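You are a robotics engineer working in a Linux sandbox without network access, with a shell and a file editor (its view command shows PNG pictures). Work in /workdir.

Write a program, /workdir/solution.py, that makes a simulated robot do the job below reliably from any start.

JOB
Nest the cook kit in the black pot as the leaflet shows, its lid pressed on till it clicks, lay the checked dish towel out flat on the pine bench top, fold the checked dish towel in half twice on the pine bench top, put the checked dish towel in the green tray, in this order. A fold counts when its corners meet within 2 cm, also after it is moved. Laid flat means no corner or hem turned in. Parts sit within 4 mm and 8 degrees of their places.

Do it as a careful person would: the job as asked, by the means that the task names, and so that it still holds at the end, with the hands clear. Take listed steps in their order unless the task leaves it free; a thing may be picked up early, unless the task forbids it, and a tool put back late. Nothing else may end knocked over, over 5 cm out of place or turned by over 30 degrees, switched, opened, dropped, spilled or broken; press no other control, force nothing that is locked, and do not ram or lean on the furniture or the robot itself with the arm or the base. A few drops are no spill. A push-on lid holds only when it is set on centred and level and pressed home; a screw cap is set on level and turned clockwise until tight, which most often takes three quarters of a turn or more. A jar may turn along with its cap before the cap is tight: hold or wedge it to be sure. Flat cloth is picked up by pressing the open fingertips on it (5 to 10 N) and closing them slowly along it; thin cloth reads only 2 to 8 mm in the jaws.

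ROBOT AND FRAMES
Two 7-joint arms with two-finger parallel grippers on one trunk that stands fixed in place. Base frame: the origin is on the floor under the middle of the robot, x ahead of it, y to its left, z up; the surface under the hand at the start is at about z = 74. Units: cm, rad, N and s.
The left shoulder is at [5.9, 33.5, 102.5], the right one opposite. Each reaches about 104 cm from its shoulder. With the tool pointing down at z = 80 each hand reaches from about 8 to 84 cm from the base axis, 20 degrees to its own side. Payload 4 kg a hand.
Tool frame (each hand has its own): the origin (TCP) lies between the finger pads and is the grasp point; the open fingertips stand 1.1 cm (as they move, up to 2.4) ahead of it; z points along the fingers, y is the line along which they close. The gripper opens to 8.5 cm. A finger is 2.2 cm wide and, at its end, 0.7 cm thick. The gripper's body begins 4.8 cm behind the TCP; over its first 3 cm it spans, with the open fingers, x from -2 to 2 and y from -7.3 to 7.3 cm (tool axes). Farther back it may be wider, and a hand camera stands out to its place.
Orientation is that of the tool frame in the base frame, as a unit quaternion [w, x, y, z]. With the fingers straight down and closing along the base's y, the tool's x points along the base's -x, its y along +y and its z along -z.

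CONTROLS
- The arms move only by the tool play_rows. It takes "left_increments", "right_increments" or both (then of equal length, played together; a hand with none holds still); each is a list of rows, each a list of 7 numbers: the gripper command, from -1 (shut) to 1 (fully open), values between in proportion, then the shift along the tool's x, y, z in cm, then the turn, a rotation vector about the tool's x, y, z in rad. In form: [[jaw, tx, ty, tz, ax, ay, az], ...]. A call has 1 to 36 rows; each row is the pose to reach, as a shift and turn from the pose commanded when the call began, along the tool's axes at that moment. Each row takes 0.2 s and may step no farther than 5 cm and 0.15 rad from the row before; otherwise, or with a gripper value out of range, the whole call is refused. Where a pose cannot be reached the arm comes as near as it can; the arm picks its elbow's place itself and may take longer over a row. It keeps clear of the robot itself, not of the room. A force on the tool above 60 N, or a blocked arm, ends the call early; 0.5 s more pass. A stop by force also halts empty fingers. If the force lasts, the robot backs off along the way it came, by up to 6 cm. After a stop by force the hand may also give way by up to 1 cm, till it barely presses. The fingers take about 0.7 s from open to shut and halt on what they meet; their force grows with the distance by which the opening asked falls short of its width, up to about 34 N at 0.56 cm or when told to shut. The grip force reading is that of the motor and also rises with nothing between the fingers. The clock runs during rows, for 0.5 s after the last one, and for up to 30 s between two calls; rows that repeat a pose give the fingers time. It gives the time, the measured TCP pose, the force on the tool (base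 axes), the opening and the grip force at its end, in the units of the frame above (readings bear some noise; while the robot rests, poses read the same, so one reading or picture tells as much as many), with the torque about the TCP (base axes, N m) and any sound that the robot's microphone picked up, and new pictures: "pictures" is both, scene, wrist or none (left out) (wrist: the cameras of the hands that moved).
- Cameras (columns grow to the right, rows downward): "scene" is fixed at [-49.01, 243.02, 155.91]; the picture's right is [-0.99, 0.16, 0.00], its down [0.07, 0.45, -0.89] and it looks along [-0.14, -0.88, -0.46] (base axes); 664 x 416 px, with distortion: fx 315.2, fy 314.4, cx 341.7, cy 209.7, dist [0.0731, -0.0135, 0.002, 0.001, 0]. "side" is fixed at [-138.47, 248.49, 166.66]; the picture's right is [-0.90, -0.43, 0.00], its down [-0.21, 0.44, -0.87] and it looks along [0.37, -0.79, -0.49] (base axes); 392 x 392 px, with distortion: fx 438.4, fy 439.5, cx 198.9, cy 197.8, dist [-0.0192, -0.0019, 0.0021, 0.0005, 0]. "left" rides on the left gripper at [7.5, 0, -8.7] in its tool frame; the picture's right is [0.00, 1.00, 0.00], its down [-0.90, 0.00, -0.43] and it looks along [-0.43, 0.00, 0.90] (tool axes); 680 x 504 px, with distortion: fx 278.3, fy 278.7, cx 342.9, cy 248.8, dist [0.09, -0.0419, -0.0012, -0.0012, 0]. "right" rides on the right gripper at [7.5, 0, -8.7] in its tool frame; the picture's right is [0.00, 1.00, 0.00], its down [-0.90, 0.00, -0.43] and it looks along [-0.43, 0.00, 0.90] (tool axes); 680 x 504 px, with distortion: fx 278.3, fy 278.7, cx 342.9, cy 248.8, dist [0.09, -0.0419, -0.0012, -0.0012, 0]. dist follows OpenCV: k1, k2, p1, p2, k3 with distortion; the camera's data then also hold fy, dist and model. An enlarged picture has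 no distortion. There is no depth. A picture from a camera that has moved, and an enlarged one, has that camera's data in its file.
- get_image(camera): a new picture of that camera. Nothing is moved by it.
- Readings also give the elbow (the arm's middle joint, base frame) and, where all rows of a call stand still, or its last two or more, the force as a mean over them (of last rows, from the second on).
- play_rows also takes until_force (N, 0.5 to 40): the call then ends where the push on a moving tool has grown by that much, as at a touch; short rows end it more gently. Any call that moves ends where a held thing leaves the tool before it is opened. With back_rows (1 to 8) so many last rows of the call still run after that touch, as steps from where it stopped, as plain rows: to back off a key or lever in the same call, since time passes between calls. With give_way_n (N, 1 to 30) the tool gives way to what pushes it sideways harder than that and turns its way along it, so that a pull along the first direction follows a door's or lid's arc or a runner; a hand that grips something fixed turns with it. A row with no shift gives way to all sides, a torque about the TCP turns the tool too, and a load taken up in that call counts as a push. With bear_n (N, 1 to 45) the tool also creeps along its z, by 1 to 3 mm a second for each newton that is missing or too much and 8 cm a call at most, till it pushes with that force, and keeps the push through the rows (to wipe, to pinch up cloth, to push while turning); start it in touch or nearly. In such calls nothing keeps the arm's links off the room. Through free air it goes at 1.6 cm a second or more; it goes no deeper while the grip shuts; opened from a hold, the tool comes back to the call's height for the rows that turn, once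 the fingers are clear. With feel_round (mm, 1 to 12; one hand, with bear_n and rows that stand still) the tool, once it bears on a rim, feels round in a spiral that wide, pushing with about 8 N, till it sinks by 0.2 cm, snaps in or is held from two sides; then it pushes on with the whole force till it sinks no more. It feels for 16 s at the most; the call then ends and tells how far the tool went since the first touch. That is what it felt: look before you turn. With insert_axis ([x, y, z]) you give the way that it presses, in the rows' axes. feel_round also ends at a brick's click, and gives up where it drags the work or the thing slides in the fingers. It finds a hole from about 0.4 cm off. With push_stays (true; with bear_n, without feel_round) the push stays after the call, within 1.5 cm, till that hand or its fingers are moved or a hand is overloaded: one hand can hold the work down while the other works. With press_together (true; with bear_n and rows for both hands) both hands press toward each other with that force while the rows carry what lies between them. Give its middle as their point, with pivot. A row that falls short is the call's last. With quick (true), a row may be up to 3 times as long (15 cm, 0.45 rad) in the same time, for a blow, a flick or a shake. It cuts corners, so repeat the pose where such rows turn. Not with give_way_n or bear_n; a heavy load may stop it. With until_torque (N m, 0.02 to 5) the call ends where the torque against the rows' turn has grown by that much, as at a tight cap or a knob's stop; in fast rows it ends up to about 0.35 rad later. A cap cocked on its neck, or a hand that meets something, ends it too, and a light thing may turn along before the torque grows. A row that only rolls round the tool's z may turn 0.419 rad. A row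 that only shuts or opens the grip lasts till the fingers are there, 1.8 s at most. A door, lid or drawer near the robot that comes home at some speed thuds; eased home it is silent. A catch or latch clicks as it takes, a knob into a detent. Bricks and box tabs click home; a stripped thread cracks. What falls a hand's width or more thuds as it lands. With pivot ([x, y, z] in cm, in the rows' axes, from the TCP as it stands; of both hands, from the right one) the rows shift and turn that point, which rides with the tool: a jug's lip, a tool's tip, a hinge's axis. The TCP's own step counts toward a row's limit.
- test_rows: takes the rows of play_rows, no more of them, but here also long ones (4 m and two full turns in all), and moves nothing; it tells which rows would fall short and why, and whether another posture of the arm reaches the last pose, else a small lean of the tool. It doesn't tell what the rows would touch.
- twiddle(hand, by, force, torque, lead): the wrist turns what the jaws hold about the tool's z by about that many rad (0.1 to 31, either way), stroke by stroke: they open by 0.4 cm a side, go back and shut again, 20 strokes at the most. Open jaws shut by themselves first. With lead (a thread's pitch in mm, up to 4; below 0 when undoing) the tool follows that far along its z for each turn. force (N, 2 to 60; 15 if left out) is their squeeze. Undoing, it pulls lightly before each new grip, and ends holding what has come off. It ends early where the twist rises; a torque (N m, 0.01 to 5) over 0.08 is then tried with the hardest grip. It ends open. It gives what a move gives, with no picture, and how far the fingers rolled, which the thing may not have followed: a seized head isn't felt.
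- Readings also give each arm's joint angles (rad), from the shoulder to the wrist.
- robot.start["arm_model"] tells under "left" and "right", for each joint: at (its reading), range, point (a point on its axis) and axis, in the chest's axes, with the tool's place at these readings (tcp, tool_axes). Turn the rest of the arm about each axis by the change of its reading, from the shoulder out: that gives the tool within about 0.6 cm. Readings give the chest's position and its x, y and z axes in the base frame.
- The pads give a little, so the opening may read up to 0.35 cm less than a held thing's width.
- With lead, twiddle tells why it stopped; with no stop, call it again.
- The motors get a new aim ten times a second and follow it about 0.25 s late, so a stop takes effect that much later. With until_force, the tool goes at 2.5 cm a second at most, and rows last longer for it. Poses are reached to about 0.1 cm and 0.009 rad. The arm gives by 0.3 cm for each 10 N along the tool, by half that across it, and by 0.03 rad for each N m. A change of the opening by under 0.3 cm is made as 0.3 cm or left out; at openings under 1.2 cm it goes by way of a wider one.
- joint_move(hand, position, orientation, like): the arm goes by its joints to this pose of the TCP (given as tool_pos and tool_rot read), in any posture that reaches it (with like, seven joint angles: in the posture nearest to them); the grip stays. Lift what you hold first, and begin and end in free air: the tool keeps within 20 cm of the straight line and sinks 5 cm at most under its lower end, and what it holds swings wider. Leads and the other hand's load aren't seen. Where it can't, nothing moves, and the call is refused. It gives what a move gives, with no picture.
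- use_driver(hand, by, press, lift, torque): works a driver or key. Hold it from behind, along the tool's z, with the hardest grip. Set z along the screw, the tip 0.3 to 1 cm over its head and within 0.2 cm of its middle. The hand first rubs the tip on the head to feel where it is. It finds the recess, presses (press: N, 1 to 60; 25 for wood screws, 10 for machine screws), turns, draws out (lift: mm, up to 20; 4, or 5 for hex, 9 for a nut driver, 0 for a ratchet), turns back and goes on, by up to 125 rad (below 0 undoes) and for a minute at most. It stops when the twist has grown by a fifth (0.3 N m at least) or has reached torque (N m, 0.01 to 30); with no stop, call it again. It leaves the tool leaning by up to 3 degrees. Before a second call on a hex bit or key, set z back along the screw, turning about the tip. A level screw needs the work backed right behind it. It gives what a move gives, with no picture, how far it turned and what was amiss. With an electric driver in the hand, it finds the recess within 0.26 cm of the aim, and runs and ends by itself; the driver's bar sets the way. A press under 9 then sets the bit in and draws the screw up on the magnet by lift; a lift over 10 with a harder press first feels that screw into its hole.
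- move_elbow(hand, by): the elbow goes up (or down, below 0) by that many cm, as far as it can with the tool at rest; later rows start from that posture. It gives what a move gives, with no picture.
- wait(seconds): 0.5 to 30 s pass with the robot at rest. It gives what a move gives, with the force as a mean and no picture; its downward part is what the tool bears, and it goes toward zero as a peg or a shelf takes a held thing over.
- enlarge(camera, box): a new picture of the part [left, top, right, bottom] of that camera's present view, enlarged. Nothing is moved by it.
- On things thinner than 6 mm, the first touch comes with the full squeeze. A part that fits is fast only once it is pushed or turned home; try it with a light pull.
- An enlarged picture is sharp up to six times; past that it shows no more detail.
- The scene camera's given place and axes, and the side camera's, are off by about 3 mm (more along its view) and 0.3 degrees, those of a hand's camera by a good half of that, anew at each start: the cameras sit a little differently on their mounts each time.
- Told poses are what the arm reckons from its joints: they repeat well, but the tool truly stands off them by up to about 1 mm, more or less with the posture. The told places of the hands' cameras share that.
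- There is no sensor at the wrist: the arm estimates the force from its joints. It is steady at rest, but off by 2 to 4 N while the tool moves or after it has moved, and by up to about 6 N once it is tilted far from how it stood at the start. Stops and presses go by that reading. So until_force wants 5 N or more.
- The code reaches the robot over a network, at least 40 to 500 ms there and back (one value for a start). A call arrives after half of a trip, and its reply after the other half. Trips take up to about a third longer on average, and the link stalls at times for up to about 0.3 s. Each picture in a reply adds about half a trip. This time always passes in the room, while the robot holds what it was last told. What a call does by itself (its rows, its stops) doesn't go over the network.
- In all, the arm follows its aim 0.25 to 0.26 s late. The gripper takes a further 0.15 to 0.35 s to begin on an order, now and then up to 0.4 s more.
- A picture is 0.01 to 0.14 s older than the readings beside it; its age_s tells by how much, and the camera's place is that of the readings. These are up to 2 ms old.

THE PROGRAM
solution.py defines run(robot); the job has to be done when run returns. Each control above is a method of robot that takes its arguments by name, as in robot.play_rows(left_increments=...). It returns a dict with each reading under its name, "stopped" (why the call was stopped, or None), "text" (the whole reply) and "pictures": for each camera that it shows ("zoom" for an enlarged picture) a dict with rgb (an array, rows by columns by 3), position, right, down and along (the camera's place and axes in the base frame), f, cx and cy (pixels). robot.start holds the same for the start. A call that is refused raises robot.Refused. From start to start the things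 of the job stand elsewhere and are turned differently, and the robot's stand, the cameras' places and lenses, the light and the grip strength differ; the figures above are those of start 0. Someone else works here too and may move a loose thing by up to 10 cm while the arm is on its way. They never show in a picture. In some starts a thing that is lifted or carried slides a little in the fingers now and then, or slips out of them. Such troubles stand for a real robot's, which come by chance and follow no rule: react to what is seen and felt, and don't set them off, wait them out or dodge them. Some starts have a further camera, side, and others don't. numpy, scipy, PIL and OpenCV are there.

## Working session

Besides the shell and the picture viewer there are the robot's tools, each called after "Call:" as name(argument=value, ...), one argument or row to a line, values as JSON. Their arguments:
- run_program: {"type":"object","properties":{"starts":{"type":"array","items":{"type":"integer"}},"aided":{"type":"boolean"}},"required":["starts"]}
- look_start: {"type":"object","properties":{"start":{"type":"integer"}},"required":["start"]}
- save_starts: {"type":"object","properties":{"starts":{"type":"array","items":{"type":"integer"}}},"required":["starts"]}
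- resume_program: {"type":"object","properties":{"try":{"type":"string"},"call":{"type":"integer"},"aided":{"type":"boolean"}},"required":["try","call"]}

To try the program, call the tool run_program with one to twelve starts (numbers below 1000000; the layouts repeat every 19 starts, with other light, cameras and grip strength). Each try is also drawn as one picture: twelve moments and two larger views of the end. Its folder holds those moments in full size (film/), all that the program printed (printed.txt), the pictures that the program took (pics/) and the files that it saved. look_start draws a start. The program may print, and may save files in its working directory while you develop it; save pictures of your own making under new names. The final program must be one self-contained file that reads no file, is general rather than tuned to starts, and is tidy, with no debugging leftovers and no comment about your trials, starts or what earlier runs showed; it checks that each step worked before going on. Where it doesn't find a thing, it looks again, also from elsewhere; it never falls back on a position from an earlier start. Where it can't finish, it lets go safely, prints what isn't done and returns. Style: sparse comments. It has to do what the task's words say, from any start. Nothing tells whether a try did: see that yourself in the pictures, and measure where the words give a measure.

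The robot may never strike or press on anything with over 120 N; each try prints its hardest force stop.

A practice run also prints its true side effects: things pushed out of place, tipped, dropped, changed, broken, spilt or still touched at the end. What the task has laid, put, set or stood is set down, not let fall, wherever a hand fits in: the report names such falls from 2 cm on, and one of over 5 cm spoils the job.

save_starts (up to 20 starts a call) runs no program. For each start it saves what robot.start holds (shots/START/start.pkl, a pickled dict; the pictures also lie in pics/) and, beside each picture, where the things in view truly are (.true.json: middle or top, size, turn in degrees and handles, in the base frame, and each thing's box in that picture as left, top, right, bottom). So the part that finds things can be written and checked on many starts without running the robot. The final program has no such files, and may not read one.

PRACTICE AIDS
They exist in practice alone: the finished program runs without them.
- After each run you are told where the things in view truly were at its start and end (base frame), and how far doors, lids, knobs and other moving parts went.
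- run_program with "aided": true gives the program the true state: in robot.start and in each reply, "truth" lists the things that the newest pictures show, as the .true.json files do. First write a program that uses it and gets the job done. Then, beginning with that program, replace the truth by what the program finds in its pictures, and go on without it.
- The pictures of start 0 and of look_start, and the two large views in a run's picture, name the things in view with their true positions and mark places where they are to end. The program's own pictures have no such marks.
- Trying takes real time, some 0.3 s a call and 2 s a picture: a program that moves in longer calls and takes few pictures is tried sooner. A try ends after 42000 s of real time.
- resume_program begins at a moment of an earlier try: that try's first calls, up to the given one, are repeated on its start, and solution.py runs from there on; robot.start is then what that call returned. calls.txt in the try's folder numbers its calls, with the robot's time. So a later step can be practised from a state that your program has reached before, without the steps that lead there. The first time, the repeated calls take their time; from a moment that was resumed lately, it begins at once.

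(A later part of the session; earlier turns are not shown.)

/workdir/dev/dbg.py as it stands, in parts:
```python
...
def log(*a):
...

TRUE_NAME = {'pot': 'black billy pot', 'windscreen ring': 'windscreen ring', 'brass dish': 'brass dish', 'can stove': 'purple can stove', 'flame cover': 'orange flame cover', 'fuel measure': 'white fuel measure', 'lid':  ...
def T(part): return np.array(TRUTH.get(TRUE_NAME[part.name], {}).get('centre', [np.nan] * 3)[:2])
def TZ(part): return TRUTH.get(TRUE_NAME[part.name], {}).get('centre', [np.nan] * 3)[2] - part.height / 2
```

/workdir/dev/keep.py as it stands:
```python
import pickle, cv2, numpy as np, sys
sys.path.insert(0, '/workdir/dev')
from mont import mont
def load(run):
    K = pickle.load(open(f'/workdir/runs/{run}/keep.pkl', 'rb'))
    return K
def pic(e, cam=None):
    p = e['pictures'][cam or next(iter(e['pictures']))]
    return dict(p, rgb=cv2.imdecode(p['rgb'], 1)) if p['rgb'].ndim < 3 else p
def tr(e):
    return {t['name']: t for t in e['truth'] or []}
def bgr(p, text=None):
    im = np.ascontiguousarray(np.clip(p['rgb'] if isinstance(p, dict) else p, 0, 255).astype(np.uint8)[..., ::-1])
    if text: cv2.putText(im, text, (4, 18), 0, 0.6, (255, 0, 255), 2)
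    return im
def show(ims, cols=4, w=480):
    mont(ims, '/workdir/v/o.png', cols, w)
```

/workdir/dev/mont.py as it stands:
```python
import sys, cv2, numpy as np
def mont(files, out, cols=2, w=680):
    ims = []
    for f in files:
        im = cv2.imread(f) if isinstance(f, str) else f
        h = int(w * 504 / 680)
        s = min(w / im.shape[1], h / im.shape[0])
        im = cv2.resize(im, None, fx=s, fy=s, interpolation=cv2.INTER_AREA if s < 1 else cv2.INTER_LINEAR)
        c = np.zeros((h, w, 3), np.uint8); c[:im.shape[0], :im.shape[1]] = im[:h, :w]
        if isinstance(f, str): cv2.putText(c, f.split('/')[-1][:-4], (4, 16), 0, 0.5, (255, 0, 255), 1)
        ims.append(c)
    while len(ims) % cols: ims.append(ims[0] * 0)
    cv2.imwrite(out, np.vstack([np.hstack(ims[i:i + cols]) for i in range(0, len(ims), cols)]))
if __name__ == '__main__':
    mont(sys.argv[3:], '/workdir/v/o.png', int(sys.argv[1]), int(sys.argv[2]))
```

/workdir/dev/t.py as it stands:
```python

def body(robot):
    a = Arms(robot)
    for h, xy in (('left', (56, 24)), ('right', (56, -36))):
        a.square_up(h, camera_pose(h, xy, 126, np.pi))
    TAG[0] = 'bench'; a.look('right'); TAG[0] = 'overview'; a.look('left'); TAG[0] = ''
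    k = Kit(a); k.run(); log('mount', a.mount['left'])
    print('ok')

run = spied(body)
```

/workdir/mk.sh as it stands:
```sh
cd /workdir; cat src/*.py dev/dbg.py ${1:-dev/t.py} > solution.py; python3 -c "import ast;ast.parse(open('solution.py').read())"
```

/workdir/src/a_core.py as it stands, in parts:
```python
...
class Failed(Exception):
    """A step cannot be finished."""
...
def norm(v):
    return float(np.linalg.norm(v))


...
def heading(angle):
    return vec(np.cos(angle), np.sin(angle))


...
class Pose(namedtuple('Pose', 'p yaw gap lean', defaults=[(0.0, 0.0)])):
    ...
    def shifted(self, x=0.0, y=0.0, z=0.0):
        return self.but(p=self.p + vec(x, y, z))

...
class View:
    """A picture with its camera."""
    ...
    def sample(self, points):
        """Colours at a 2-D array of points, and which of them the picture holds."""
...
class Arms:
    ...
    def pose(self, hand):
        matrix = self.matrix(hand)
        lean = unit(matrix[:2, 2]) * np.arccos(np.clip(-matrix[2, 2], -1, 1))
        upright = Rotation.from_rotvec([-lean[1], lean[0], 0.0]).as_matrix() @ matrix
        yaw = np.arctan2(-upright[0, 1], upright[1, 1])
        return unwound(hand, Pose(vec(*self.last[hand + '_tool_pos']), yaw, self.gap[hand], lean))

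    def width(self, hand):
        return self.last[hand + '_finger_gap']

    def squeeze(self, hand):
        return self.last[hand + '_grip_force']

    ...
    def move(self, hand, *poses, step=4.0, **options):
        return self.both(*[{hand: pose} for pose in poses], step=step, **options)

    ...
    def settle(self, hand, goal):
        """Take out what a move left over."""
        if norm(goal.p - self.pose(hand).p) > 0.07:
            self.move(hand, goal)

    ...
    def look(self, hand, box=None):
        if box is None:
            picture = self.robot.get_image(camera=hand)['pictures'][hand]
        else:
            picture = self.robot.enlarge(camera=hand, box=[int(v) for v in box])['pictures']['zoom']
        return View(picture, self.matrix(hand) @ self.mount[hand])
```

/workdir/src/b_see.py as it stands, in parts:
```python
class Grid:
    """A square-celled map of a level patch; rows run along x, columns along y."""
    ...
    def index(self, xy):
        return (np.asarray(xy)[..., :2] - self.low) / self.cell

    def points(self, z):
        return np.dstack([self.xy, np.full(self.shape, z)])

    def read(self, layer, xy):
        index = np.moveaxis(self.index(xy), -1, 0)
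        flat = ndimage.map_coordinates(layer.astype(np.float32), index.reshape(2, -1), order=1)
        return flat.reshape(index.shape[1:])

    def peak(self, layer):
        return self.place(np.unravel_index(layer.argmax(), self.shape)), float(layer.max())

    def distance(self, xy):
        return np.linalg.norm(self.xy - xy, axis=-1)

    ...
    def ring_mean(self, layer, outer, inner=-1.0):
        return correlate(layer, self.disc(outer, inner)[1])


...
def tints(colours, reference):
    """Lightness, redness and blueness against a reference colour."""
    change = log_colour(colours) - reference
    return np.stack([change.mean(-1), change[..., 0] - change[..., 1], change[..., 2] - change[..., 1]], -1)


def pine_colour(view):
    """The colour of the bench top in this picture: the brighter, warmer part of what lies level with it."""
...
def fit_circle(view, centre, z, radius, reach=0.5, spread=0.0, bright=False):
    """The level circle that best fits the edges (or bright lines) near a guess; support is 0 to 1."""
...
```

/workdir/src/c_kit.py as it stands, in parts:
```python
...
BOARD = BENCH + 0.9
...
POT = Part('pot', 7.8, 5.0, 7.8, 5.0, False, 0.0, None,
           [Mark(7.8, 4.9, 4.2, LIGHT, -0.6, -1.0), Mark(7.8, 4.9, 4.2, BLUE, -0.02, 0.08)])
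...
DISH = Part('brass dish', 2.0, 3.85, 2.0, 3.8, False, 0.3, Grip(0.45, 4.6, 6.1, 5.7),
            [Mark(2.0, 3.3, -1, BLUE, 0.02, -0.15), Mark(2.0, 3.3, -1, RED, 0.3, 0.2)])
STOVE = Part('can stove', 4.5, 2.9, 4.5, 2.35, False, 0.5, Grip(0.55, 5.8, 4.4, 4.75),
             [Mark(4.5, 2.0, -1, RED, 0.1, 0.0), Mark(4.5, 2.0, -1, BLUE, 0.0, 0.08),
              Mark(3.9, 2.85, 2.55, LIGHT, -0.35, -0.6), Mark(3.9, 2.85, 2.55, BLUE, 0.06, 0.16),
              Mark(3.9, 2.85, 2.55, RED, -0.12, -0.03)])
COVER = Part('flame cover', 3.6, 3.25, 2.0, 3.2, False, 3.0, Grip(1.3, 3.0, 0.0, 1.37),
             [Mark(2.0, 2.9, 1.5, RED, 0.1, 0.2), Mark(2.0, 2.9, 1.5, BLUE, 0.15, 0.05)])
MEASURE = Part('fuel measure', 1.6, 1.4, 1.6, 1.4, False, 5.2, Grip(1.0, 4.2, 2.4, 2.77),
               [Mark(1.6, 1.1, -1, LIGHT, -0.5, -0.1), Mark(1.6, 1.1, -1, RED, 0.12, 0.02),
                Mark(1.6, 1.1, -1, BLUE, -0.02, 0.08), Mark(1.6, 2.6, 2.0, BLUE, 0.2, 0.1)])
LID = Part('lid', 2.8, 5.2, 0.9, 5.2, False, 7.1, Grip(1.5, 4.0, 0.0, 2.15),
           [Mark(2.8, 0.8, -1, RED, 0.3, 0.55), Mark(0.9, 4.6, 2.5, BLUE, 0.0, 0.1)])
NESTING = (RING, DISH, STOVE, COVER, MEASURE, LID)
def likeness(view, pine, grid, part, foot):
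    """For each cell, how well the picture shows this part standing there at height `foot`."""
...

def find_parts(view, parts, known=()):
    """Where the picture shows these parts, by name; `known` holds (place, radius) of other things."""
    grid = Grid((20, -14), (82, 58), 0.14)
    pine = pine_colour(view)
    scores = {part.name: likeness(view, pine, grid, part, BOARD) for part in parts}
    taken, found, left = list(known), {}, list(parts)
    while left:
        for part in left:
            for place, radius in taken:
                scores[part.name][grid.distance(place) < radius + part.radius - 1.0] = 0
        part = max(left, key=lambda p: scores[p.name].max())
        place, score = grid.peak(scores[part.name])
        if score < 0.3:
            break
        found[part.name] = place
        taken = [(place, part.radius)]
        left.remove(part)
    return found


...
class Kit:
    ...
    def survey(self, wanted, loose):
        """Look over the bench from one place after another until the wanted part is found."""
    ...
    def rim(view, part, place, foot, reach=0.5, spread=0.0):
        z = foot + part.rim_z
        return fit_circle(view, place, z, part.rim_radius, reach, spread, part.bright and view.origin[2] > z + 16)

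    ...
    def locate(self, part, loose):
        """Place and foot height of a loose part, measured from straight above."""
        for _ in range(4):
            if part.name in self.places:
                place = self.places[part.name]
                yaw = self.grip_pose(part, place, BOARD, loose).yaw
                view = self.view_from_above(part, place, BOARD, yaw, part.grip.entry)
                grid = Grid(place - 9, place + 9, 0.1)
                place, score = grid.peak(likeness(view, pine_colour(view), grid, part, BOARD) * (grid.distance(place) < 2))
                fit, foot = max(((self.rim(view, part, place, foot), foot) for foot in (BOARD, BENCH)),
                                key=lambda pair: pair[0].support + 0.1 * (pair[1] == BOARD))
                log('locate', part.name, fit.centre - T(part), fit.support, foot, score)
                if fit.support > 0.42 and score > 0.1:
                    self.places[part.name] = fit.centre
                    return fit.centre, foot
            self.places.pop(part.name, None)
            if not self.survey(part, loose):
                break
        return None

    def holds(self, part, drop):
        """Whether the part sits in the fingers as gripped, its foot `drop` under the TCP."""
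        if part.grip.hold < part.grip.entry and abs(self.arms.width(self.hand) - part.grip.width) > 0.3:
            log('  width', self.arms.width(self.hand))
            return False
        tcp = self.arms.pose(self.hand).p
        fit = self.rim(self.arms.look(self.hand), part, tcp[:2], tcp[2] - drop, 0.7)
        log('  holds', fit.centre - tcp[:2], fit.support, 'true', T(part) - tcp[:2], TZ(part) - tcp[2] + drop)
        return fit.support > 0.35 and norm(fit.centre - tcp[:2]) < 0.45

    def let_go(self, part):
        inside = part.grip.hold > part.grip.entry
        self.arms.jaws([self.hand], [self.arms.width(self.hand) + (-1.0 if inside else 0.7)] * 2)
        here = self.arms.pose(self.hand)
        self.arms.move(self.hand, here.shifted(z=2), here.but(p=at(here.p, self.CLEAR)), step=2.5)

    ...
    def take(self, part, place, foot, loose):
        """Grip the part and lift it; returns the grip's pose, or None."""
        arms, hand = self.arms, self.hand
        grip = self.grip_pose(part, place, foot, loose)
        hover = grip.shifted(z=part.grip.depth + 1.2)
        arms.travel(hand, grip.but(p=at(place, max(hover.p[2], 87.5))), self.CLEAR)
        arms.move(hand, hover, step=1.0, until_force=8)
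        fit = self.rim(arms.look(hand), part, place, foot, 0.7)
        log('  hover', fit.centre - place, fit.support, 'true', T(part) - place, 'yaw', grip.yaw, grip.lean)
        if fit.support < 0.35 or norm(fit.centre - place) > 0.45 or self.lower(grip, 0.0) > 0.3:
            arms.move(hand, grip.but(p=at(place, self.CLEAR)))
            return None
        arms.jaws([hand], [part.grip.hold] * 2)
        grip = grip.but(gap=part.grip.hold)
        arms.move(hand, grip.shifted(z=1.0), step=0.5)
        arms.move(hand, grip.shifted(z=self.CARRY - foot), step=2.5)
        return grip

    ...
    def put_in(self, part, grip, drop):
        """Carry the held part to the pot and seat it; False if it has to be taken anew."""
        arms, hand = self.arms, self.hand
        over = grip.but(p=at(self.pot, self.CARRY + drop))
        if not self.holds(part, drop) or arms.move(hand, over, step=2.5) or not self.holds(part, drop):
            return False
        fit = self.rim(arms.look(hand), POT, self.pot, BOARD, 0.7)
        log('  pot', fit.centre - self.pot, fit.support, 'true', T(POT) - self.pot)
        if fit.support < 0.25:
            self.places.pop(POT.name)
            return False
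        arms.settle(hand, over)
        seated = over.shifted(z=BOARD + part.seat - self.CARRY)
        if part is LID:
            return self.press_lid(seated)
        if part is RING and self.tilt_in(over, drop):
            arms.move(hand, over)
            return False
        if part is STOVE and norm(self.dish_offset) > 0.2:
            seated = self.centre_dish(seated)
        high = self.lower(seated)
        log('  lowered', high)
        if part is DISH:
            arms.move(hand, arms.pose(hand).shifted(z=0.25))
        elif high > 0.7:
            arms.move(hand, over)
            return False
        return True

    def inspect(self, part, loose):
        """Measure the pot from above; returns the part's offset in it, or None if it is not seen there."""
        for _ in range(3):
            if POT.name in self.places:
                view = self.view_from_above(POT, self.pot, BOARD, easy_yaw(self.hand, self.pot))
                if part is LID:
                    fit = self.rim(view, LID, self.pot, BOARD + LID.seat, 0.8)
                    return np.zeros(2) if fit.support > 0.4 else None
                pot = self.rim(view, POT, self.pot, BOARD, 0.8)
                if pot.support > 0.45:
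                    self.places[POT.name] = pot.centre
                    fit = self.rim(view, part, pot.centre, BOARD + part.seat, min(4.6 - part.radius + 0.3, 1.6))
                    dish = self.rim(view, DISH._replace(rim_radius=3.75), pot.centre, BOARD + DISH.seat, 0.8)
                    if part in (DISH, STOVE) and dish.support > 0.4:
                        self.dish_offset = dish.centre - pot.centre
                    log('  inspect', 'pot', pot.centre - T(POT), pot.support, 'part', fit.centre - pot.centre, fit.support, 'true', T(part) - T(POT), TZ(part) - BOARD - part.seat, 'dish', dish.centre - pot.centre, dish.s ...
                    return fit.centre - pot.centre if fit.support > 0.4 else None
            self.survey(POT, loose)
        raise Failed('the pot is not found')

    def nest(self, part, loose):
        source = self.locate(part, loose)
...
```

```bash
cd /workdir; R=$(ls runs | tail -1 | cut -c1-3); for s in 13 2; do cat runs/${R}_start$s/log.txt | cut -c1-190 | head -70; done
```

```text
[13 31s p6] locate windscreen ring [-0.0, 0.08] 0.72 74.90 0.95
[16 34s p7]   hover [-0.2, 0.08] 0.68 true [0.0, -0.08] yaw 2.94 [0.0, 0.0]
[21 40s p8]   holds [-0.2, 0.19] 0.60 true [-0.01, -0.01] 0.16
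[23 42s p9]   holds [-0.22, 0.14] 0.73 true [-0.04, -0.03] 0.09
[24 42s p10]   pot [-0.58, 0.29] 0.71 true [0.0, -0.09]
[28 51s p10]   lowered 0.14
[32 55s p11]   inspect pot [0.02, 0.03] 0.66 part [-0.02, 0.02] 0.82 true [0.0, 0.0] -0.00 dish [0.52, 0.23] 0.31 [-25.6, 16.6]
[34 58s p12] locate brass dish [0.0, 0.03] 0.72 74.90 0.93
[37 63s p13]   hover [0.09, 0.05] 0.68 true [-0.0, -0.03] yaw 3.00 [-0.12, 0.02]
[42 68s p14]   holds [-0.16, 0.11] 0.66 true [-0.07, 0.07] 0.08
[44 71s p15]   holds [-0.17, 0.11] 0.58 true [-0.04, -0.04] 0.08
[45 71s p16]   pot [-0.12, 0.03] 0.59 true [-0.02, -0.03]
[47 76s p16]   lowered 2.13
[52 81s p17]   inspect pot [0.02, 0.03] 0.67 part [-0.43, 0.47] 0.72 true [-0.3, 0.4] -0.00 dish [-0.45, 0.49] 0.69 [-0.3, 0.4]
[54 83s p18] locate can stove [-0.01, 0.06] 0.78 74.90 0.94
[57 87s p19]   hover [0.08, 0.03] 0.67 true [0.01, -0.06] yaw 2.85 [0.0, 0.0]
[62 96s p20]   holds [0.1, 0.01] 0.69 true [0.05, -0.07] -0.04
[64 99s p21]   holds [0.1, 0.0] 0.74 true [0.1, -0.05] -0.06
[65 99s p22]   pot [-0.11, 0.08] 0.64 true [-0.02, -0.03]
[70 109s p22]   lowered -0.07
[74 113s p23]   inspect pot [0.0, 0.02] 0.67 part [0.06, -0.01] 0.81 true [0.1, 0.0] 0.05 dish [-0.09, 0.11] 0.74 [0.0, 0.0]
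[76 114s p24] locate flame cover [-0.05, 0.08] 0.61 74.90 0.51
[79 119s p25]   hover [-0.03, -0.09] 0.48 true [0.05, -0.08] yaw 2.71 [0.0, 0.0]
[84 124s p26]   holds [-0.07, 0.09] 0.47 true [0.12, -0.04] 0.03
[86 126s p27]   holds [0.15, 0.01] 0.50 true [0.12, -0.12] -0.04
[87 126s p28]   pot [-0.07, 0.1] 0.60 true [-0.0, -0.02]
[89 131s p28]   lowered 0.01
[93 135s p29]   inspect pot [0.09, 0.02] 0.67 part [-0.01, -0.06] 0.81 true [0.1, -0.1] 0.00 dish [0.0, -0.03] 0.77 [0.0, 0.0]
[95 139s p30] locate fuel measure [0.08, 0.04] 0.79 74.90 0.97
[98 144s p31]   hover [-0.04, -0.02] 0.66 true [-0.08, -0.04] yaw 5.01 [0.0, 0.0]
[103 151s p32]   holds [-0.02, -0.06] 0.63 true [-0.09, -0.05] 0.04
[105 153s p33]   holds [0.01, -0.1] 0.69 true [-0.05, -0.04] 0.07
[106 153s p34]   pot [0.0, -0.12] 0.68 true [-0.09, -0.02]
[107 156s p34]   lowered -0.04
[111 164s p35]   inspect pot [0.08, 0.06] 0.66 part [-0.06, -0.05] 0.74 true [0.0, -0.1] 0.00 dish [0.0, 0.0] 0.74 [0.0, 0.0]
[113 166s p36] locate lid [0.01, -0.02] 0.62 74.90 0.85
[116 171s p37]   hover [-0.02, 0.07] 0.57 true [-0.01, 0.02] yaw 2.55 [0.0, 0.0]
[121 176s p38]   holds [-0.07, 0.04] 0.50 true [0.02, -0.04] 0.02
[123 179s p39]   holds [-0.09, 0.05] 0.55 true [0.01, 0.01] 0.01
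[124 179s p40]   pot [-0.04, 0.01] 0.24 true [-0.08, -0.06]
[134 195s p43] locate lid [-0.01, 0.0] 0.61 74.90 0.85
[137 200s p44]   hover [0.01, 0.04] 0.58 true [0.01, -0.0] yaw 2.55 [0.0, 0.0]
[142 205s p45]   holds [-0.01, 0.02] 0.49 true [0.08, -0.03] 0.03
[144 208s p46]   holds [-0.08, 0.1] 0.52 true [0.01, -0.04] -0.02
[145 208s p47]   pot [0.02, -0.01] 0.28 true [0.14, 0.04]
[148 211s p47]   lid 0.11 [0.0, 0.0] 82.10
[149 214s p47]    !! heard: snap
[153 218s p48] mount [0.11, 0.05, -0.49]
[13 32s p6] locate windscreen ring [0.08, 0.02] 0.62 74.90 0.90
[16 36s p7]   hover [-0.2, 0.0] 0.67 true [-0.08, -0.02] yaw 3.01 [0.0, 0.0]
[21 43s p8]   holds [-0.24, 0.08] 0.43 true [-0.09, 0.05] 0.17
[23 45s p9]   holds [-0.45, 0.02] 0.54 true [-0.16, 0.06] 0.06
[29 56s p10]   inspect pot [0.09, 0.01] 0.73 part [0.03, -0.06] 0.03 true [-0.3, 18.4] -0.30 dish [0.87, -0.46] 0.33 [-22.8, 14.8]
[31 58s p11] locate windscreen ring [0.14, -0.04] 0.63 74.90 0.91
[34 62s p12]   hover [-0.18, 0.02] 0.67 true [-0.14, 0.04] yaw 3.01 [0.0, 0.0]
[39 68s p13]   holds [-0.32, 0.16] 0.51 true [-0.03, 0.1] 0.16
[41 70s p14]   holds [-0.32, -0.03] 0.64 true [-0.04, -0.07] 0.12
[42 70s p15]   pot [-0.08, 0.05] 0.73 true [-0.09, -0.01]
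[46 80s p15]   lowered 0.16
[50 85s p16]   inspect pot [0.07, -0.04] 0.71 part [-0.06, 0.02] 0.81 true [-0.1, 0.0] -0.00 dish [0.56, 0.09] 0.34 [-22.9, 14.7]
[52 88s p17] locate brass dish [0.13, -0.02] 0.72 74.90 0.95
[55 94s p18]   hover [-0.16, 0.03] 0.61 true [-0.13, 0.02] yaw 2.74 [0.0, 0.0]
[60 100s p19]   holds [-0.22, 0.2] 0.64 true [-0.1, 0.12] 0.10
[62 103s p20]   holds [-0.23, 0.23] 0.60 true [-0.12, 0.12] 0.10
[63 103s p21]   pot [-0.11, 0.04] 0.55 true [-0.07, 0.04]
[65 108s p21]   lowered 2.07
[70 114s p22]   inspect pot [0.1, -0.02] 0.69 part [0.17, -0.09] 0.73 true [0.3, -0.2] -0.00 dish [0.18, -0.06] 0.74 [0.3, -0.2]
[72 116s p23] locate can stove [0.02, 0.1] 0.74 74.90 0.92
[75 121s p24]   hover [0.01, -0.1] 0.66 true [-0.02, -0.1] yaw 3.05 [0.0, 0.0]
[80 127s p25]   holds [0.02, 0.03] 0.67 true [0.03, 0.0] -0.01
[82 130s p26]   holds [-0.17, 0.06] 0.72 true [0.02, 0.03] 0.04
[83 130s p27]   pot [-0.18, 0.04] 0.61 true [-0.1, 0.02]
[85 136s p27]   lowered 0.02
[89 140s p28]   inspect pot [0.12, 0.0] 0.70 part [0.12, 0.02] 0.76 true [0.2, 0.0] 0.05 dish [0.37, 0.03] 0.71 [0.3, -0.2]
[92 144s p29]   hover [-0.25, 0.13] 0.74 true [-0.05, -0.02] yaw 2.89 [0.0, 0.0]
[97 151s p30]   holds [-0.24, 0.1] 0.71 true [-0.02, -0.01] -0.01
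[99 152s p31]   holds [-0.31, 0.13] 0.70 true [-0.11, 0.1] -0.00
[100 152s p32]   pot [-0.17, 0.06] 0.62 true [-0.12, -0.0]
[105 162s p32]   lowered 0.04
[109 166s p33]   inspect pot [0.08, -0.01] 0.71 part [-0.01, 0.07] 0.77 true [0.0, 0.1] 0.05 dish [0.24, 0.03] 0.70 [0.1, -0.1]
[111 168s p34] locate flame cover [0.05, 0.06] 0.62 74.90 0.90
[114 173s p35]   hover [-0.23, 0.08] 0.46 true [-0.05, -0.06] yaw 2.70 [0.0, 0.0]
[119 179s p36]   holds [0.1, 0.14] 0.47 true [0.01, 0.09] -0.13
[121 181s p37]   holds [0.0, 0.06] 0.50 true [-0.05, 0.06] -0.17
[122 181s p38]   pot [-0.1, 0.06] 0.58 true [-0.08, 0.01]
[124 186s p38]   lowered 0.12
[128 191s p39]   inspect pot [0.08, -0.03] 0.70 part [0.06, 0.14] 0.78 true [0.1, 0.1] 0.00 dish [0.14, 0.11] 0.76 [0.1, -0.1]
[130 193s p40] locate fuel measure [0.06, -0.02] 0.77 74.90 0.97
[133 199s p41]   hover [-0.12, -0.02] 0.70 true [-0.06, 0.02] yaw 3.38 [0.0, 0.0]
[138 206s p42]   holds [-0.12, 0.0] 0.60 true [-0.02, 0.0] -0.02
[140 208s p43]   holds [-0.13, -0.05] 0.65 true [-0.07, 0.05] 0.00
[141 208s p44]   pot [-0.17, 0.0] 0.68 true [-0.08, 0.03]
[143 212s p44]   lowered 0.03
[147 217s p45]   inspect pot [0.1, -0.02] 0.70 part [0.01, -0.04] 0.70 true [0.0, 0.0] 0.00 dish [0.13, 0.13] 0.75 [0.1, -0.1]
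[149 220s p46] locate lid [0.1, 0.02] 0.63 74.90 0.88
[152 225s p47]   hover [-0.08, 0.05] 0.52 true [-0.1, -0.02] yaw 2.82 [0.0, 0.0]
[157 231s p48]   holds [-0.15, 0.16] 0.45 true [-0.15, 0.05] 0.03
[159 235s p49]   holds [-0.19, 0.24] 0.43 true [-0.13, 0.11] -0.00
[160 235s p50]   pot [-0.1, -0.01] 0.32 true [-0.1, 0.02]
[163 239s p50]   lid 0.13 [0.0, 0.0] 82.10
[164 242s p50]    !! heard: snap
[168 246s p51] mount [-0.06, 0.01, -0.37]
```

```bash
cd /workdir; grep -A8 "locate flame" runs/025_start10/log.txt | head -14 | cut -c1-190; cat > /tmp/c.py <<'E'
import sys,time; sys.path.insert(0,'/workdir/dev')
exec(''.join(open('/workdir/src/'+f).read() for f in ('a_core.py','b_see.py','c_kit.py')))
from keep import *
ims=[]
K=load('025_start10')
for i in range(len(K)):
    if K[i]['tag']=='flame cover' and len(ims)<3: ims.append(bgr(pic(K[i]),str(i)))
for r,i in (('025_start13',40),('025_start13',47),('025_start2',50)):
    e=load(r)[i]; v=View(pic(e),(0,0,0.4)); ims.append(bgr(pic(e))); c=np.array(tr(e)['black billy pot']['centre'][:2])
    print([round(fit_circle(v,c,BOARD+z,5,0.7).support,2) for z in (7.8,0)], [[round(fit_circle(v,c+5*heading(a),BOARD+z,5,0.7).support,2) for a in range(6)] for z in (7.8,0)])
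show(ims,3,480)
E
python3 /tmp/c.py
```

```text
[75 132s p24] locate flame cover [0.09, 0.07] 0.61 74.90 0.58
[78 137s p25]   hover [-0.14, 0.12] 0.50 true [-0.09, -0.07] yaw 2.46 [0.0, 0.0]
[83 143s p26]   holds [-0.16, 0.2] 0.42 true [-0.1, -0.01] -0.00
[85 146s p27]   holds [0.45, -0.4] 0.48 true [-0.06, -0.01] -0.02
[91 157s p28]   inspect pot [0.16, 0.06] 0.73 part [0.28, -0.17] 0.85 true [-10.5, 0.4] -3.00 dish [0.0, -0.25] 0.72 [0.1, 0.0]
[94 161s p29]   hover [0.78, -0.3] 0.64 true [-10.94, 0.51] yaw 2.73 [0.0, 0.0]
[97 165s p30] locate flame cover [0.11, 0.09] 0.60 74.90 0.89
[100 170s p31]   hover [-0.1, 0.09] 0.51 true [-0.11, -0.09] yaw 2.46 [0.0, 0.0]
[105 176s p32]   holds [0.17, 0.0] 0.43 true [0.02, 0.0] -0.07
[107 179s p33]   holds [0.53, -0.54] 0.49 true [0.0, -0.09] -0.04
[113 190s p34]   inspect pot [0.18, 0.05] 0.73 part [0.25, -0.16] 0.84 true [-10.4, 0.4] -3.00 dish [0.23, 0.03] 0.71 [0.1, 0.0]
[116 194s p35]   hover [0.56, -0.28] 0.55 true [-10.83, 0.51] yaw 2.73 [0.0, 0.0]
[119 197s p36] locate flame cover [0.09, 0.1] 0.60 74.90 0.88
[122 202s p37]   hover [-0.12, 0.12] 0.52 true [-0.09, -0.1] yaw 2.46 [0.0, 0.0]
[0.25, 0.23] [[0.13, 0.22, 0.21, 0.21, 0.16, 0.21], [0.08, 0.19, 0.1, 0.11, 0.13, 0.13]]
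[0.28, 0.26] [[0.14, 0.23, 0.2, 0.22, 0.16, 0.22], [0.09, 0.2, 0.1, 0.1, 0.14, 0.13]]
[0.32, 0.29] [[0.21, 0.24, 0.23, 0.25, 0.16, 0.26], [0.1, 0.19, 0.21, 0.15, 0.17, 0.19]]
```

View /workdir/v/o.png

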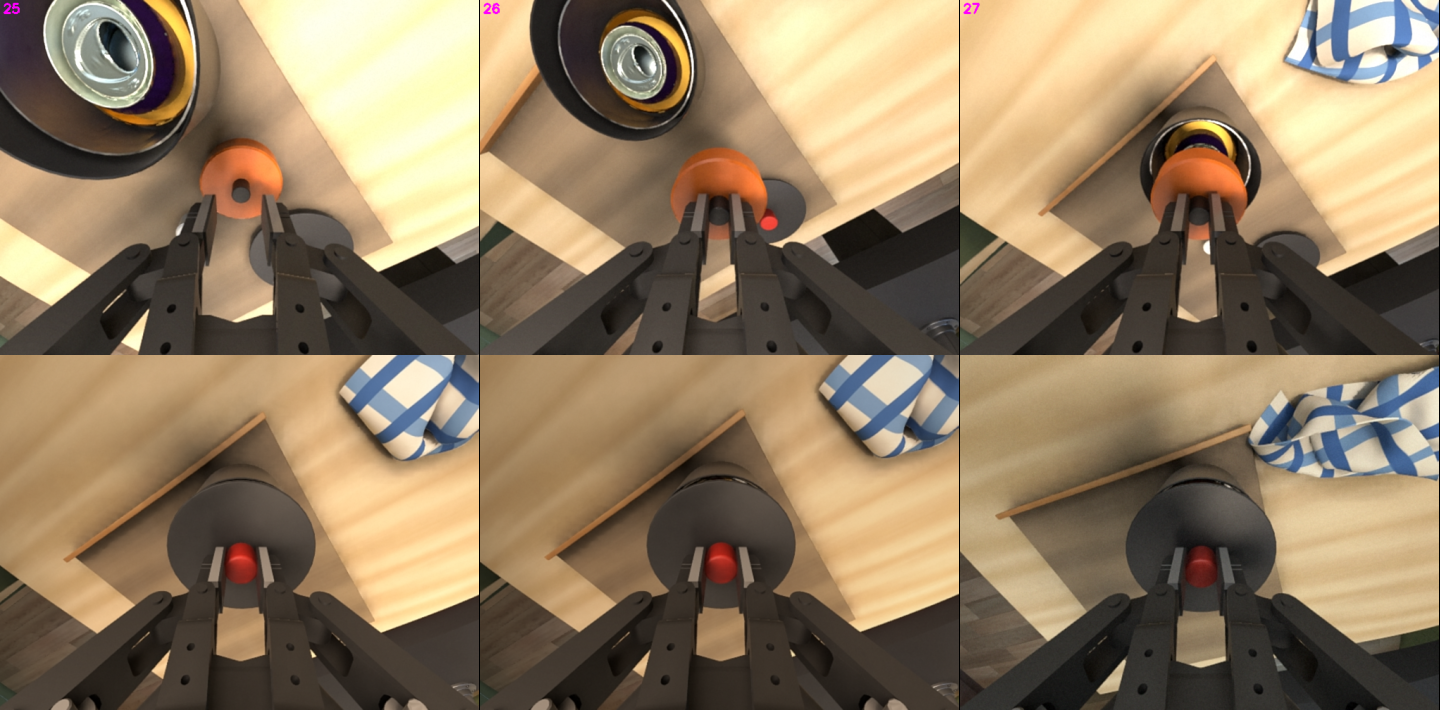

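```bash
cd /workdir; cat > /tmp/c.py <<'E'
import sys,time,re; sys.path.insert(0,'/workdir/dev')
exec(''.join(open('/workdir/src/'+f).read() for f in ('a_core.py','b_see.py','c_kit.py')))
from keep import *
items=[]
for r in ('025_start13','025_start2','025_start10'):
    K=load(r)
    for l in open(f'/workdir/runs/{r}/log.txt'):
        if 'inspect' in l: items.append((r,K[int(re.search(r'p(\d+)\]',l).group(1))]))
for r in (1,5,13,18):
    items+=[(r,e) for e in load('021_start%d'%r) if e['tag'].startswith('placed') or e['tag']=='pot']
N=dict(zip([p.name for p in NESTING],['windscreen ring','brass dish','purple can stove','orange flame cover','white fuel measure','billy lid']))
R={}
for r,e in items:
    T=tr(e); c=np.array(T['black billy pot']['centre'][:2]); v=View(pic(e)); pine=pine_colour(v); g=Grid(c-8,c+8,0.1)
    inn=[p for p in NESTING if N[p.name] in T and norm(np.array(T[N[p.name]]['centre'][:2])-c)<1]
    k=NESTING.index(inn[-1]) if inn else -1
    for j,lab in ((k,'present'),(k+1,'absent')):
        if 0<=j<6:
            p=NESTING[j]; s=likeness(v,pine,g,p,BOARD+p.seat)[g.distance(c)<1.5].max()
            R.setdefault((p.name,lab),[]).append(s)
            if lab=='present':
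                R.setdefault((p.name,'marks'),[]).append([g.read(g.ring_mean(tints(v.sample(g.points(BOARD+p.seat+m.z))[0],pine)[...,m.tint],m.outer,m.inner),c[None])[0] for m in p.marks])
for k,x in sorted(R.items()): print(k,np.round(x,2) if k[1]!='marks' else (np.round(np.min(x,0),2),np.round(np.max(x,0),2)))
E
python3 /tmp/c.py
```

```text
('brass dish', 'absent') [0. 0. 0. 0. 0. 0. 0.]
('brass dish', 'marks') (array([-0.53, -0.13], dtype=float32), array([-0.03,  0.07], dtype=float32))
('brass dish', 'present') [0.89 0.95 0.95 0.93 0.91 0.93 0.48]
('can stove', 'absent') [0. 0. 0. 0. 0. 0. 0.]
('can stove', 'marks') (array([-0.2 ,  0.19, -1.12, -0.23, -0.02], dtype=float32), array([-0.14,  0.23, -0.56,  0.01,  0.18], dtype=float32))
('can stove', 'present') [0.02 0.03 0.04 0.06 0.11 0.11 0.03 0.07 0.05 0.21 0.19 0.25]
('flame cover', 'absent') [0. 0. 0. 0. 0. 0. 0. 0. 0. 0. 0. 0.]
('flame cover', 'marks') (array([ 0.25, -0.19], dtype=float32), array([ 0.38, -0.08], dtype=float32))
('flame cover', 'present') [0.97 0.94 0.96 0.95 0.94 0.96]
('fuel measure', 'absent') [0. 0. 0. 0. 0. 0.]
('fuel measure', 'marks') (array([ 0.18, -0.19,  0.18, -0.15], dtype=float32), array([ 0.36, -0.12,  0.23, -0.03], dtype=float32))
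('fuel measure', 'present') [0.96 0.94 0.93 0.93 0.95 0.91]
('lid', 'absent') [0.02 0.03 0.   0.   0.   0.  ]
('lid', 'marks') (array([0.66, 0.2 ], dtype=float32), array([0.84, 0.22], dtype=float32))
('lid', 'present') [0.81 0.83 0.67 0.85]
('windscreen ring', 'absent') [0. 0. 0. 0. 0. 0. 0. 0. 0.]
('windscreen ring', 'marks') (array([-1.28,  0.17,  0.17, -0.1 ], dtype=float32), array([-0.67,  0.21,  0.21, -0.05], dtype=float32))
('windscreen ring', 'present') [0. 0. 0. 0. 0. 0. 0.]
```

```bash
cd /workdir; python3 - <<'E'
s=open('src/c_kit.py').read()
old=s[s.index("        if part.grip.hold < part.grip.entry and abs("):s.index("    def let_go")]
s=s.replace(old,'''        if part.grip.hold < part.grip.entry:
            log('  width', self.arms.width(self.hand), self.arms.squeeze(self.hand))
            return abs(self.arms.width(self.hand) - part.grip.width) < 0.3
        tcp = self.arms.pose(self.hand).p
        fit = self.rim(self.arms.look(self.hand), part, tcp[:2], tcp[2] - drop, 0.7)
        log('  holds', fit.centre - tcp[:2], fit.support, 'true', T(part) - tcp[:2], TZ(part) - tcp[2] + drop)
        return fit.support > 0.35 and norm(fit.centre - tcp[:2]) < 0.7

''')
old=s[s.index("        if not self.holds(part, drop) or arms.move(hand, over, step=2.5)"):s.index("        arms.settle(hand, over)")]
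s=s.replace(old,'''        if not self.holds(part, drop) or arms.move(hand, over.shifted(*4.5 * heading(over.yaw)), step=2.5):
            return False
        fit = self.rim(arms.look(hand), POT, self.pot, BOARD, 0.7)
        log('  pot', fit.centre - self.pot, fit.support, 'true', T(POT) - self.pot)
        if fit.support < 0.33:
            self.places.pop(POT.name)
            return False
        if arms.move(hand, over, step=1.5) or not self.holds(part, drop):
            return False
''')
old=s[s.index("                if part is LID:\n                    fit = self.rim(view, LID"):s.index("            self.survey(POT, loose)\n        raise Failed('the pot is not found')\n\n    def nest")]
s=s.replace(old,'''                if part is LID and shows(view, LID, self.pot, BOARD + LID.seat)[1] > 0.3:
                    return np.zeros(2)
                pot = self.rim(view, POT, self.pot, BOARD, 0.8)
                if pot.support > 0.45:
                    self.places[POT.name] = pot.centre
                    return self.offset_in_pot(view, part)
''')
s=s.replace('''    def inspect(self, part, loose):''','''    def offset_in_pot(self, view, part):
        foot = BOARD + part.seat
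        if part is LID or part in (COVER, MEASURE) and shows(view, part, self.pot, foot)[1] < 0.3:
            return None
        if part in (DISH, STOVE):
            dish = self.rim(view, DISH, self.pot, BOARD + DISH.seat, 0.8)
            self.dish_offset = (dish.centre - self.pot) * (dish.support > 0.5)
        fit = self.rim(view, part, self.pot, foot, min(4.9 - part.radius, 1.6))
        log('  inspect', 'pot', self.pot - T(POT), 'part', fit.centre - self.pot, fit.support, 'true', T(part) - T(POT), TZ(part) - foot, 'dish', self.dish_offset, T(DISH) - T(POT))
        return fit.centre - self.pot if fit.support > 0.45 else None

    def inspect(self, part, loose):''')
old=s[s.index("                grid = Grid(place - 9, place + 9, 0.1)"):s.index("                fit, foot = max(")]
s=s.replace(old,"                place, score = shows(view, part, place, BOARD)\n")
s=s.replace('''def find_parts(''','''def shows(view, part, place, foot):
    """The best place for the part within 2 cm of this one, and its likeness there."""
    grid = Grid(place - 9, place + 9, 0.1)
    return grid.peak(likeness(view, pine_colour(view), grid, part, foot) * (grid.distance(place) < 2))


def find_parts(''')
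s=s.replace("norm(fit.centre - place) > 0.45 or self.lower","norm(fit.centre - place) > 0.7 or self.lower")
open('src/c_kit.py','w').write(s)
E
sh mk.sh; ls runs/01[0-9]_start0 | head -30; cp dev/t.py dev/t_kit.py
```

```text
runs/010_start0:
calls.txt
film
film.png
keep.pkl
pics
printed.txt
solution.py

runs/011_start0:
calls.txt
film
film.png
keep.pkl
pics
printed.txt
solution.py

runs/012_start0:
calls.txt
film
film.png
keep.pkl
pics
printed.txt
solution.py

runs/013_start0:
calls.txt
film
```

Call:
run_program(
  starts=[41,42,44,45,47,49],
  aided=true,
)

```text
start 41: the program ran to its end; ended at 193 s after 127 calls; force stops 0; side effects: none; picture: runs/026_start41/film.png
truly, at the start (base frame, cm): windscreen ring middle [52.5, 42.3, 77.7], turned -74.0 degrees; brass dish middle [31.9, 36.5, 75.9], turned 26.0 degrees; purple can stove middle [41.5, 39.5, 77.2], turned -90.0 degrees; orange flame cover middle [41.3, 22.5, 76.7], turned -90.0 degrees; white fuel measure middle [41.5, 33.3, 75.7], turned -104.0 degrees; billy lid middle [31.3, 25.0, 76.3], turned -90.0 degrees; checked dish towel middle [49.6, -0.3, 76.9], its own corners [[50.0, -13.4, 74.1], [46.1, -2.9, 74.1], [57.1, 9.4, 74.1], [47.3, -5.6, 80.5]], 15% lying open; pine bench top top [61.5, -5.5, 74.0], turned 90.0 degrees; camp tray top [41.5, -42.3, 74.4], turned -98.0 degrees; black billy pot middle [52.3, 23.8, 78.8], turned -90.0 degrees; cook kit board middle [42.5, 31.0, 75.0], turned -90.0 degrees
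truly, at the end (base frame, cm): windscreen ring middle [52.6, 24.2, 78.0], turned -76.0 degrees; brass dish middle [52.8, 24.1, 76.2], turned 26.0 degrees; purple can stove middle [52.7, 24.3, 77.7], turned -90.0 degrees; orange flame cover middle [52.8, 24.2, 79.7], turned -90.0 degrees; billy lid middle [52.7, 24.2, 83.4], turned -91.0 degrees; checked dish towel middle [49.6, -0.3, 76.9], its own corners [[50.0, -13.4, 74.1], [46.1, -2.9, 74.1], [57.1, 9.4, 74.1], [47.3, -5.6, 80.5]], 15% lying open; pine bench top top [61.5, -5.5, 74.0], turned 90.0 degrees; camp tray top [41.5, -42.3, 74.4], turned -98.0 degrees; black billy pot middle [52.7, 24.2, 78.8], turned -97.0 degrees; cook kit board middle [42.5, 31.0, 75.0], turned -90.0 degrees; green tray middle [41.5, -42.3, 75.5], turned -98.0 degrees
ok

start 42: the program ran to its end; ended at 291 s after 187 calls; force stops 0; side effects: none; picture: runs/026_start42/film.png
truly, at the start (base frame, cm): windscreen ring middle [56.3, 25.7, 77.7], turned -166.0 degrees; brass dish middle [33.0, 25.8, 75.9], turned -18.0 degrees; purple can stove middle [46.5, 24.5, 77.2], turned -90.0 degrees; orange flame cover middle [46.3, 7.5, 76.7], turned -90.0 degrees; white fuel measure middle [46.9, 17.6, 75.7], turned 73.0 degrees; billy lid middle [36.3, 10.0, 76.3], turned -90.0 degrees; checked dish towel middle [53.0, -13.7, 76.3], its own corners [[53.5, -26.6, 74.1], [48.2, -17.9, 74.1], [60.7, -5.2, 74.1], [63.2, -14.0, 74.7]], 17% lying open; pine bench top top [66.5, -20.5, 74.0], turned 90.0 degrees; camp tray top [48.4, -55.2, 74.4], turned -91.0 degrees; cook kit board middle [47.5, 16.0, 75.0], turned -90.0 degrees; black billy pot middle [57.3, 8.8, 78.8], turned -90.0 degrees; cook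 kit leaflet middle [89.9, -19.2, 87.3], turned -77.0 degrees
truly, at the end (base frame, cm): windscreen ring middle [57.6, 9.2, 78.0], turned -167.0 degrees; brass dish middle [57.6, 9.1, 76.2], turned -19.0 degrees; purple can stove middle [57.6, 9.2, 77.7], turned 107.0 degrees; orange flame cover middle [57.6, 9.2, 79.7], turned -90.0 degrees; billy lid middle [57.6, 9.1, 83.4], turned -91.0 degrees; checked dish towel middle [53.0, -13.7, 76.3], its own corners [[53.5, -26.6, 74.1], [48.2, -17.9, 74.1], [60.7, -5.2, 74.1], [63.2, -14.0, 74.7]], 17% lying open; pine bench top top [66.5, -20.5, 74.0], turned 90.0 degrees; camp tray top [48.4, -55.2, 74.4], turned -91.0 degrees; black billy pot middle [57.6, 9.1, 78.8], turned -89.0 degrees; cook kit board middle [47.5, 16.0, 75.0], turned -90.0 degrees
ok

start 44: the program ran to its end; ended at 213 s after 128 calls; force stops 0; side effects: none; picture: runs/026_start44/film.png
truly, at the start (base frame, cm): windscreen ring middle [52.2, 21.5, 77.7], turned -166.0 degrees; brass dish middle [29.2, 27.1, 75.9], turned 143.0 degrees; purple can stove middle [41.5, 24.5, 77.2], turned -90.0 degrees; orange flame cover middle [41.3, 7.5, 76.7], turned -90.0 degrees; white fuel measure middle [40.5, 16.2, 75.7], turned -90.0 degrees; billy lid middle [31.3, 10.0, 76.3], turned -90.0 degrees; checked dish towel middle [52.2, -15.7, 76.6], its own corners [[53.8, -29.5, 74.1], [48.5, -17.6, 74.1], [58.5, -6.3, 74.1], [48.2, -20.0, 77.8]], 16% lying open; pine bench top top [61.5, -20.5, 74.0], turned 90.0 degrees; camp tray top [43.7, -54.5, 74.4], turned -82.0 degrees; black billy pot middle [52.3, 8.8, 78.8], turned -90.0 degrees; cook kit board middle [42.5, 16.0, 75.0], turned -90.0 degrees
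truly, at the end (base frame, cm): windscreen ring middle [52.6, 9.1, 78.0], turned -166.0 degrees; brass dish middle [52.6, 8.9, 76.2], turned 144.0 degrees; purple can stove middle [52.6, 8.9, 77.7], turned -34.0 degrees; orange flame cover middle [52.7, 9.0, 79.7], turned -90.0 degrees; billy lid middle [52.5, 9.1, 83.4], turned -90.0 degrees; checked dish towel middle [52.2, -15.7, 76.6], its own corners [[53.8, -29.5, 74.1], [48.5, -17.6, 74.1], [58.5, -6.3, 74.1], [48.2, -20.0, 77.8]], 16% lying open; pine bench top top [61.5, -20.5, 74.0], turned 90.0 degrees; camp tray top [43.7, -54.5, 74.4], turned -82.0 degrees; black billy pot middle [52.5, 9.1, 78.8], turned -90.0 degrees; cook kit board middle [42.5, 16.0, 75.0], turned -90.0 degrees
ok

start 45: the program ran to its end; ended at 223 s after 128 calls; force stops 0; side effects: none; picture: runs/026_start45/film.png
truly, at the start (base frame, cm): windscreen ring middle [58.7, 28.0, 77.7], turned 85.0 degrees; brass dish middle [32.7, 22.3, 75.9], turned -146.0 degrees; purple can stove middle [47.5, 27.5, 77.2], turned -131.0 degrees; orange flame cover middle [46.3, 7.5, 76.7], turned -90.0 degrees; white fuel measure middle [46.7, 13.9, 75.7], turned 114.0 degrees; billy lid middle [36.3, 10.0, 76.3], turned -90.0 degrees; checked dish towel middle [57.9, -19.1, 76.8], its own corners [[60.9, -33.4, 74.1], [54.5, -24.3, 74.1], [62.0, -7.5, 74.1], [57.9, -24.0, 81.0]], 16% lying open; pine bench top top [66.5, -20.5, 74.0], turned 90.0 degrees; camp tray top [46.7, -57.7, 74.4], turned -91.0 degrees; cook kit board middle [47.5, 16.0, 75.0], turned -90.0 degrees; black billy pot middle [57.3, 8.8, 78.8], turned -90.0 degrees
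truly, at the end (base frame, cm): windscreen ring middle [57.5, 8.6, 78.0], turned 85.0 degrees; brass dish middle [57.4, 8.6, 76.2], turned -145.0 degrees; purple can stove middle [57.5, 8.7, 77.7], turned -123.0 degrees; orange flame cover middle [57.5, 8.6, 79.7], turned -91.0 degrees; billy lid middle [57.5, 8.6, 83.4], turned -90.0 degrees; checked dish towel middle [57.9, -19.1, 76.8], its own corners [[60.9, -33.4, 74.1], [54.5, -24.3, 74.1], [62.0, -7.5, 74.1], [57.9, -24.0, 81.0]], 16% lying open; pine bench top top [66.5, -20.5, 74.0], turned 90.0 degrees; camp tray top [46.7, -57.7, 74.4], turned -91.0 degrees; black billy pot middle [57.5, 8.6, 78.8], turned -91.0 degrees; cook kit board middle [47.5, 16.0, 75.0], turned -90.0 degrees
ok

start 47: the program ran to its end; ended at 212 s after 129 calls; force stops 0; side effects: none; picture: runs/026_start47/film.png
truly, at the start (base frame, cm): windscreen ring middle [52.5, 28.5, 77.7], turned -90.0 degrees; brass dish middle [29.1, 32.1, 75.9], turned 140.0 degrees; purple can stove middle [41.5, 29.5, 77.2], turned -90.0 degrees; orange flame cover middle [41.3, 12.5, 76.7], turned -90.0 degrees; white fuel measure middle [37.2, 20.4, 75.7], turned 167.0 degrees; billy lid middle [28.4, 15.3, 76.3], turned -2.0 degrees; checked dish towel middle [47.8, -8.7, 76.6], its own corners [[48.2, -21.5, 74.1], [44.4, -10.7, 74.1], [55.0, 0.8, 74.1], [49.8, -12.1, 80.6]], 15% lying open; pine bench top top [61.5, -15.5, 74.0], turned 90.0 degrees; camp tray top [43.2, -50.5, 74.4], turned -96.0 degrees; black billy pot middle [52.3, 13.8, 78.8], turned -90.0 degrees; cook kit board middle [42.5, 21.0, 75.0], turned -90.0 degrees; cook kit leaflet middle [86.5, -11.9, 87.3], turned -98.0 degrees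; green tray middle [43.2, -50.5, 75.5], turned -96.0 degrees
truly, at the end (base frame, cm): windscreen ring middle [52.1, 13.7, 78.0], turned -90.0 degrees; brass dish middle [52.2, 13.7, 76.2], turned 141.0 degrees; purple can stove middle [52.3, 13.6, 77.7], turned -92.0 degrees; orange flame cover middle [52.4, 13.6, 79.7], turned -90.0 degrees; billy lid middle [52.2, 13.7, 83.4], turned -5.0 degrees; checked dish towel middle [47.8, -8.7, 76.6], its own corners [[48.2, -21.5, 74.1], [44.4, -10.7, 74.1], [55.0, 0.8, 74.1], [49.8, -12.1, 80.6]], 15% lying open; pine bench top top [61.5, -15.5, 74.0], turned 90.0 degrees; camp tray top [43.2, -50.5, 74.4], turned -96.0 degrees; black billy pot middle [52.2, 13.7, 78.8], turned -90.0 degrees; cook kit board middle [42.5, 21.0, 75.0], turned -90.0 degrees
ok

start 49: the program ran to its end; ended at 154 s after 84 calls; force stops 0; side effects: none; picture: runs/026_start49/film.png
truly, at the start (base frame, cm): windscreen ring middle [52.5, 32.8, 77.7], turned 109.0 degrees; brass dish middle [29.2, 30.9, 75.9], turned 162.0 degrees; purple can stove middle [41.5, 29.5, 77.2], turned -90.0 degrees; orange flame cover middle [41.3, 12.5, 76.7], turned -90.0 degrees; white fuel measure middle [51.2, 22.9, 75.7], turned -73.0 degrees; billy lid middle [31.4, 13.4, 76.3], turned -90.0 degrees; checked dish towel middle [52.0, -10.6, 76.6], its own corners [[53.3, -22.8, 74.1], [48.1, -13.0, 74.1], [60.4, 0.7, 74.1], [57.6, -11.8, 75.6]], 15% lying open; pine bench top top [61.5, -15.5, 74.0], turned 90.0 degrees; camp tray top [40.2, -44.9, 74.4], turned -87.0 degrees; cook kit board middle [42.5, 21.0, 75.0], turned -90.0 degrees; black billy pot middle [52.3, 13.8, 78.8], turned -90.0 degrees
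truly, at the end (base frame, cm): windscreen ring middle [52.4, 14.0, 78.0], turned 109.0 degrees; brass dish middle [52.1, 14.2, 76.2], turned 162.0 degrees; purple can stove middle [34.6, 21.1, 77.2], turned -105.0 degrees; orange flame cover middle [41.3, 12.5, 76.7], turned -90.0 degrees; white fuel measure middle [51.2, 22.9, 75.7], turned -73.0 degrees; billy lid middle [31.4, 13.4, 76.3], turned -90.0 degrees; checked dish towel middle [52.0, -10.6, 76.6], its own corners [[53.3, -22.8, 74.1], [48.1, -13.0, 74.1], [60.4, 0.7, 74.1], [57.6, -11.8, 75.6]], 15% lying open; pine bench top top [61.5, -15.5, 74.0], turned 90.0 degrees; camp tray top [40.2, -44.9, 74.4], turned -87.0 degrees; black billy pot middle [52.3, 14.0, 78.8], turned -91.0 degrees; green tray middle [40.2, -44.9, 75.5], turned -87.0 degrees
<run_path>.Failed: the can stove is not nested
```

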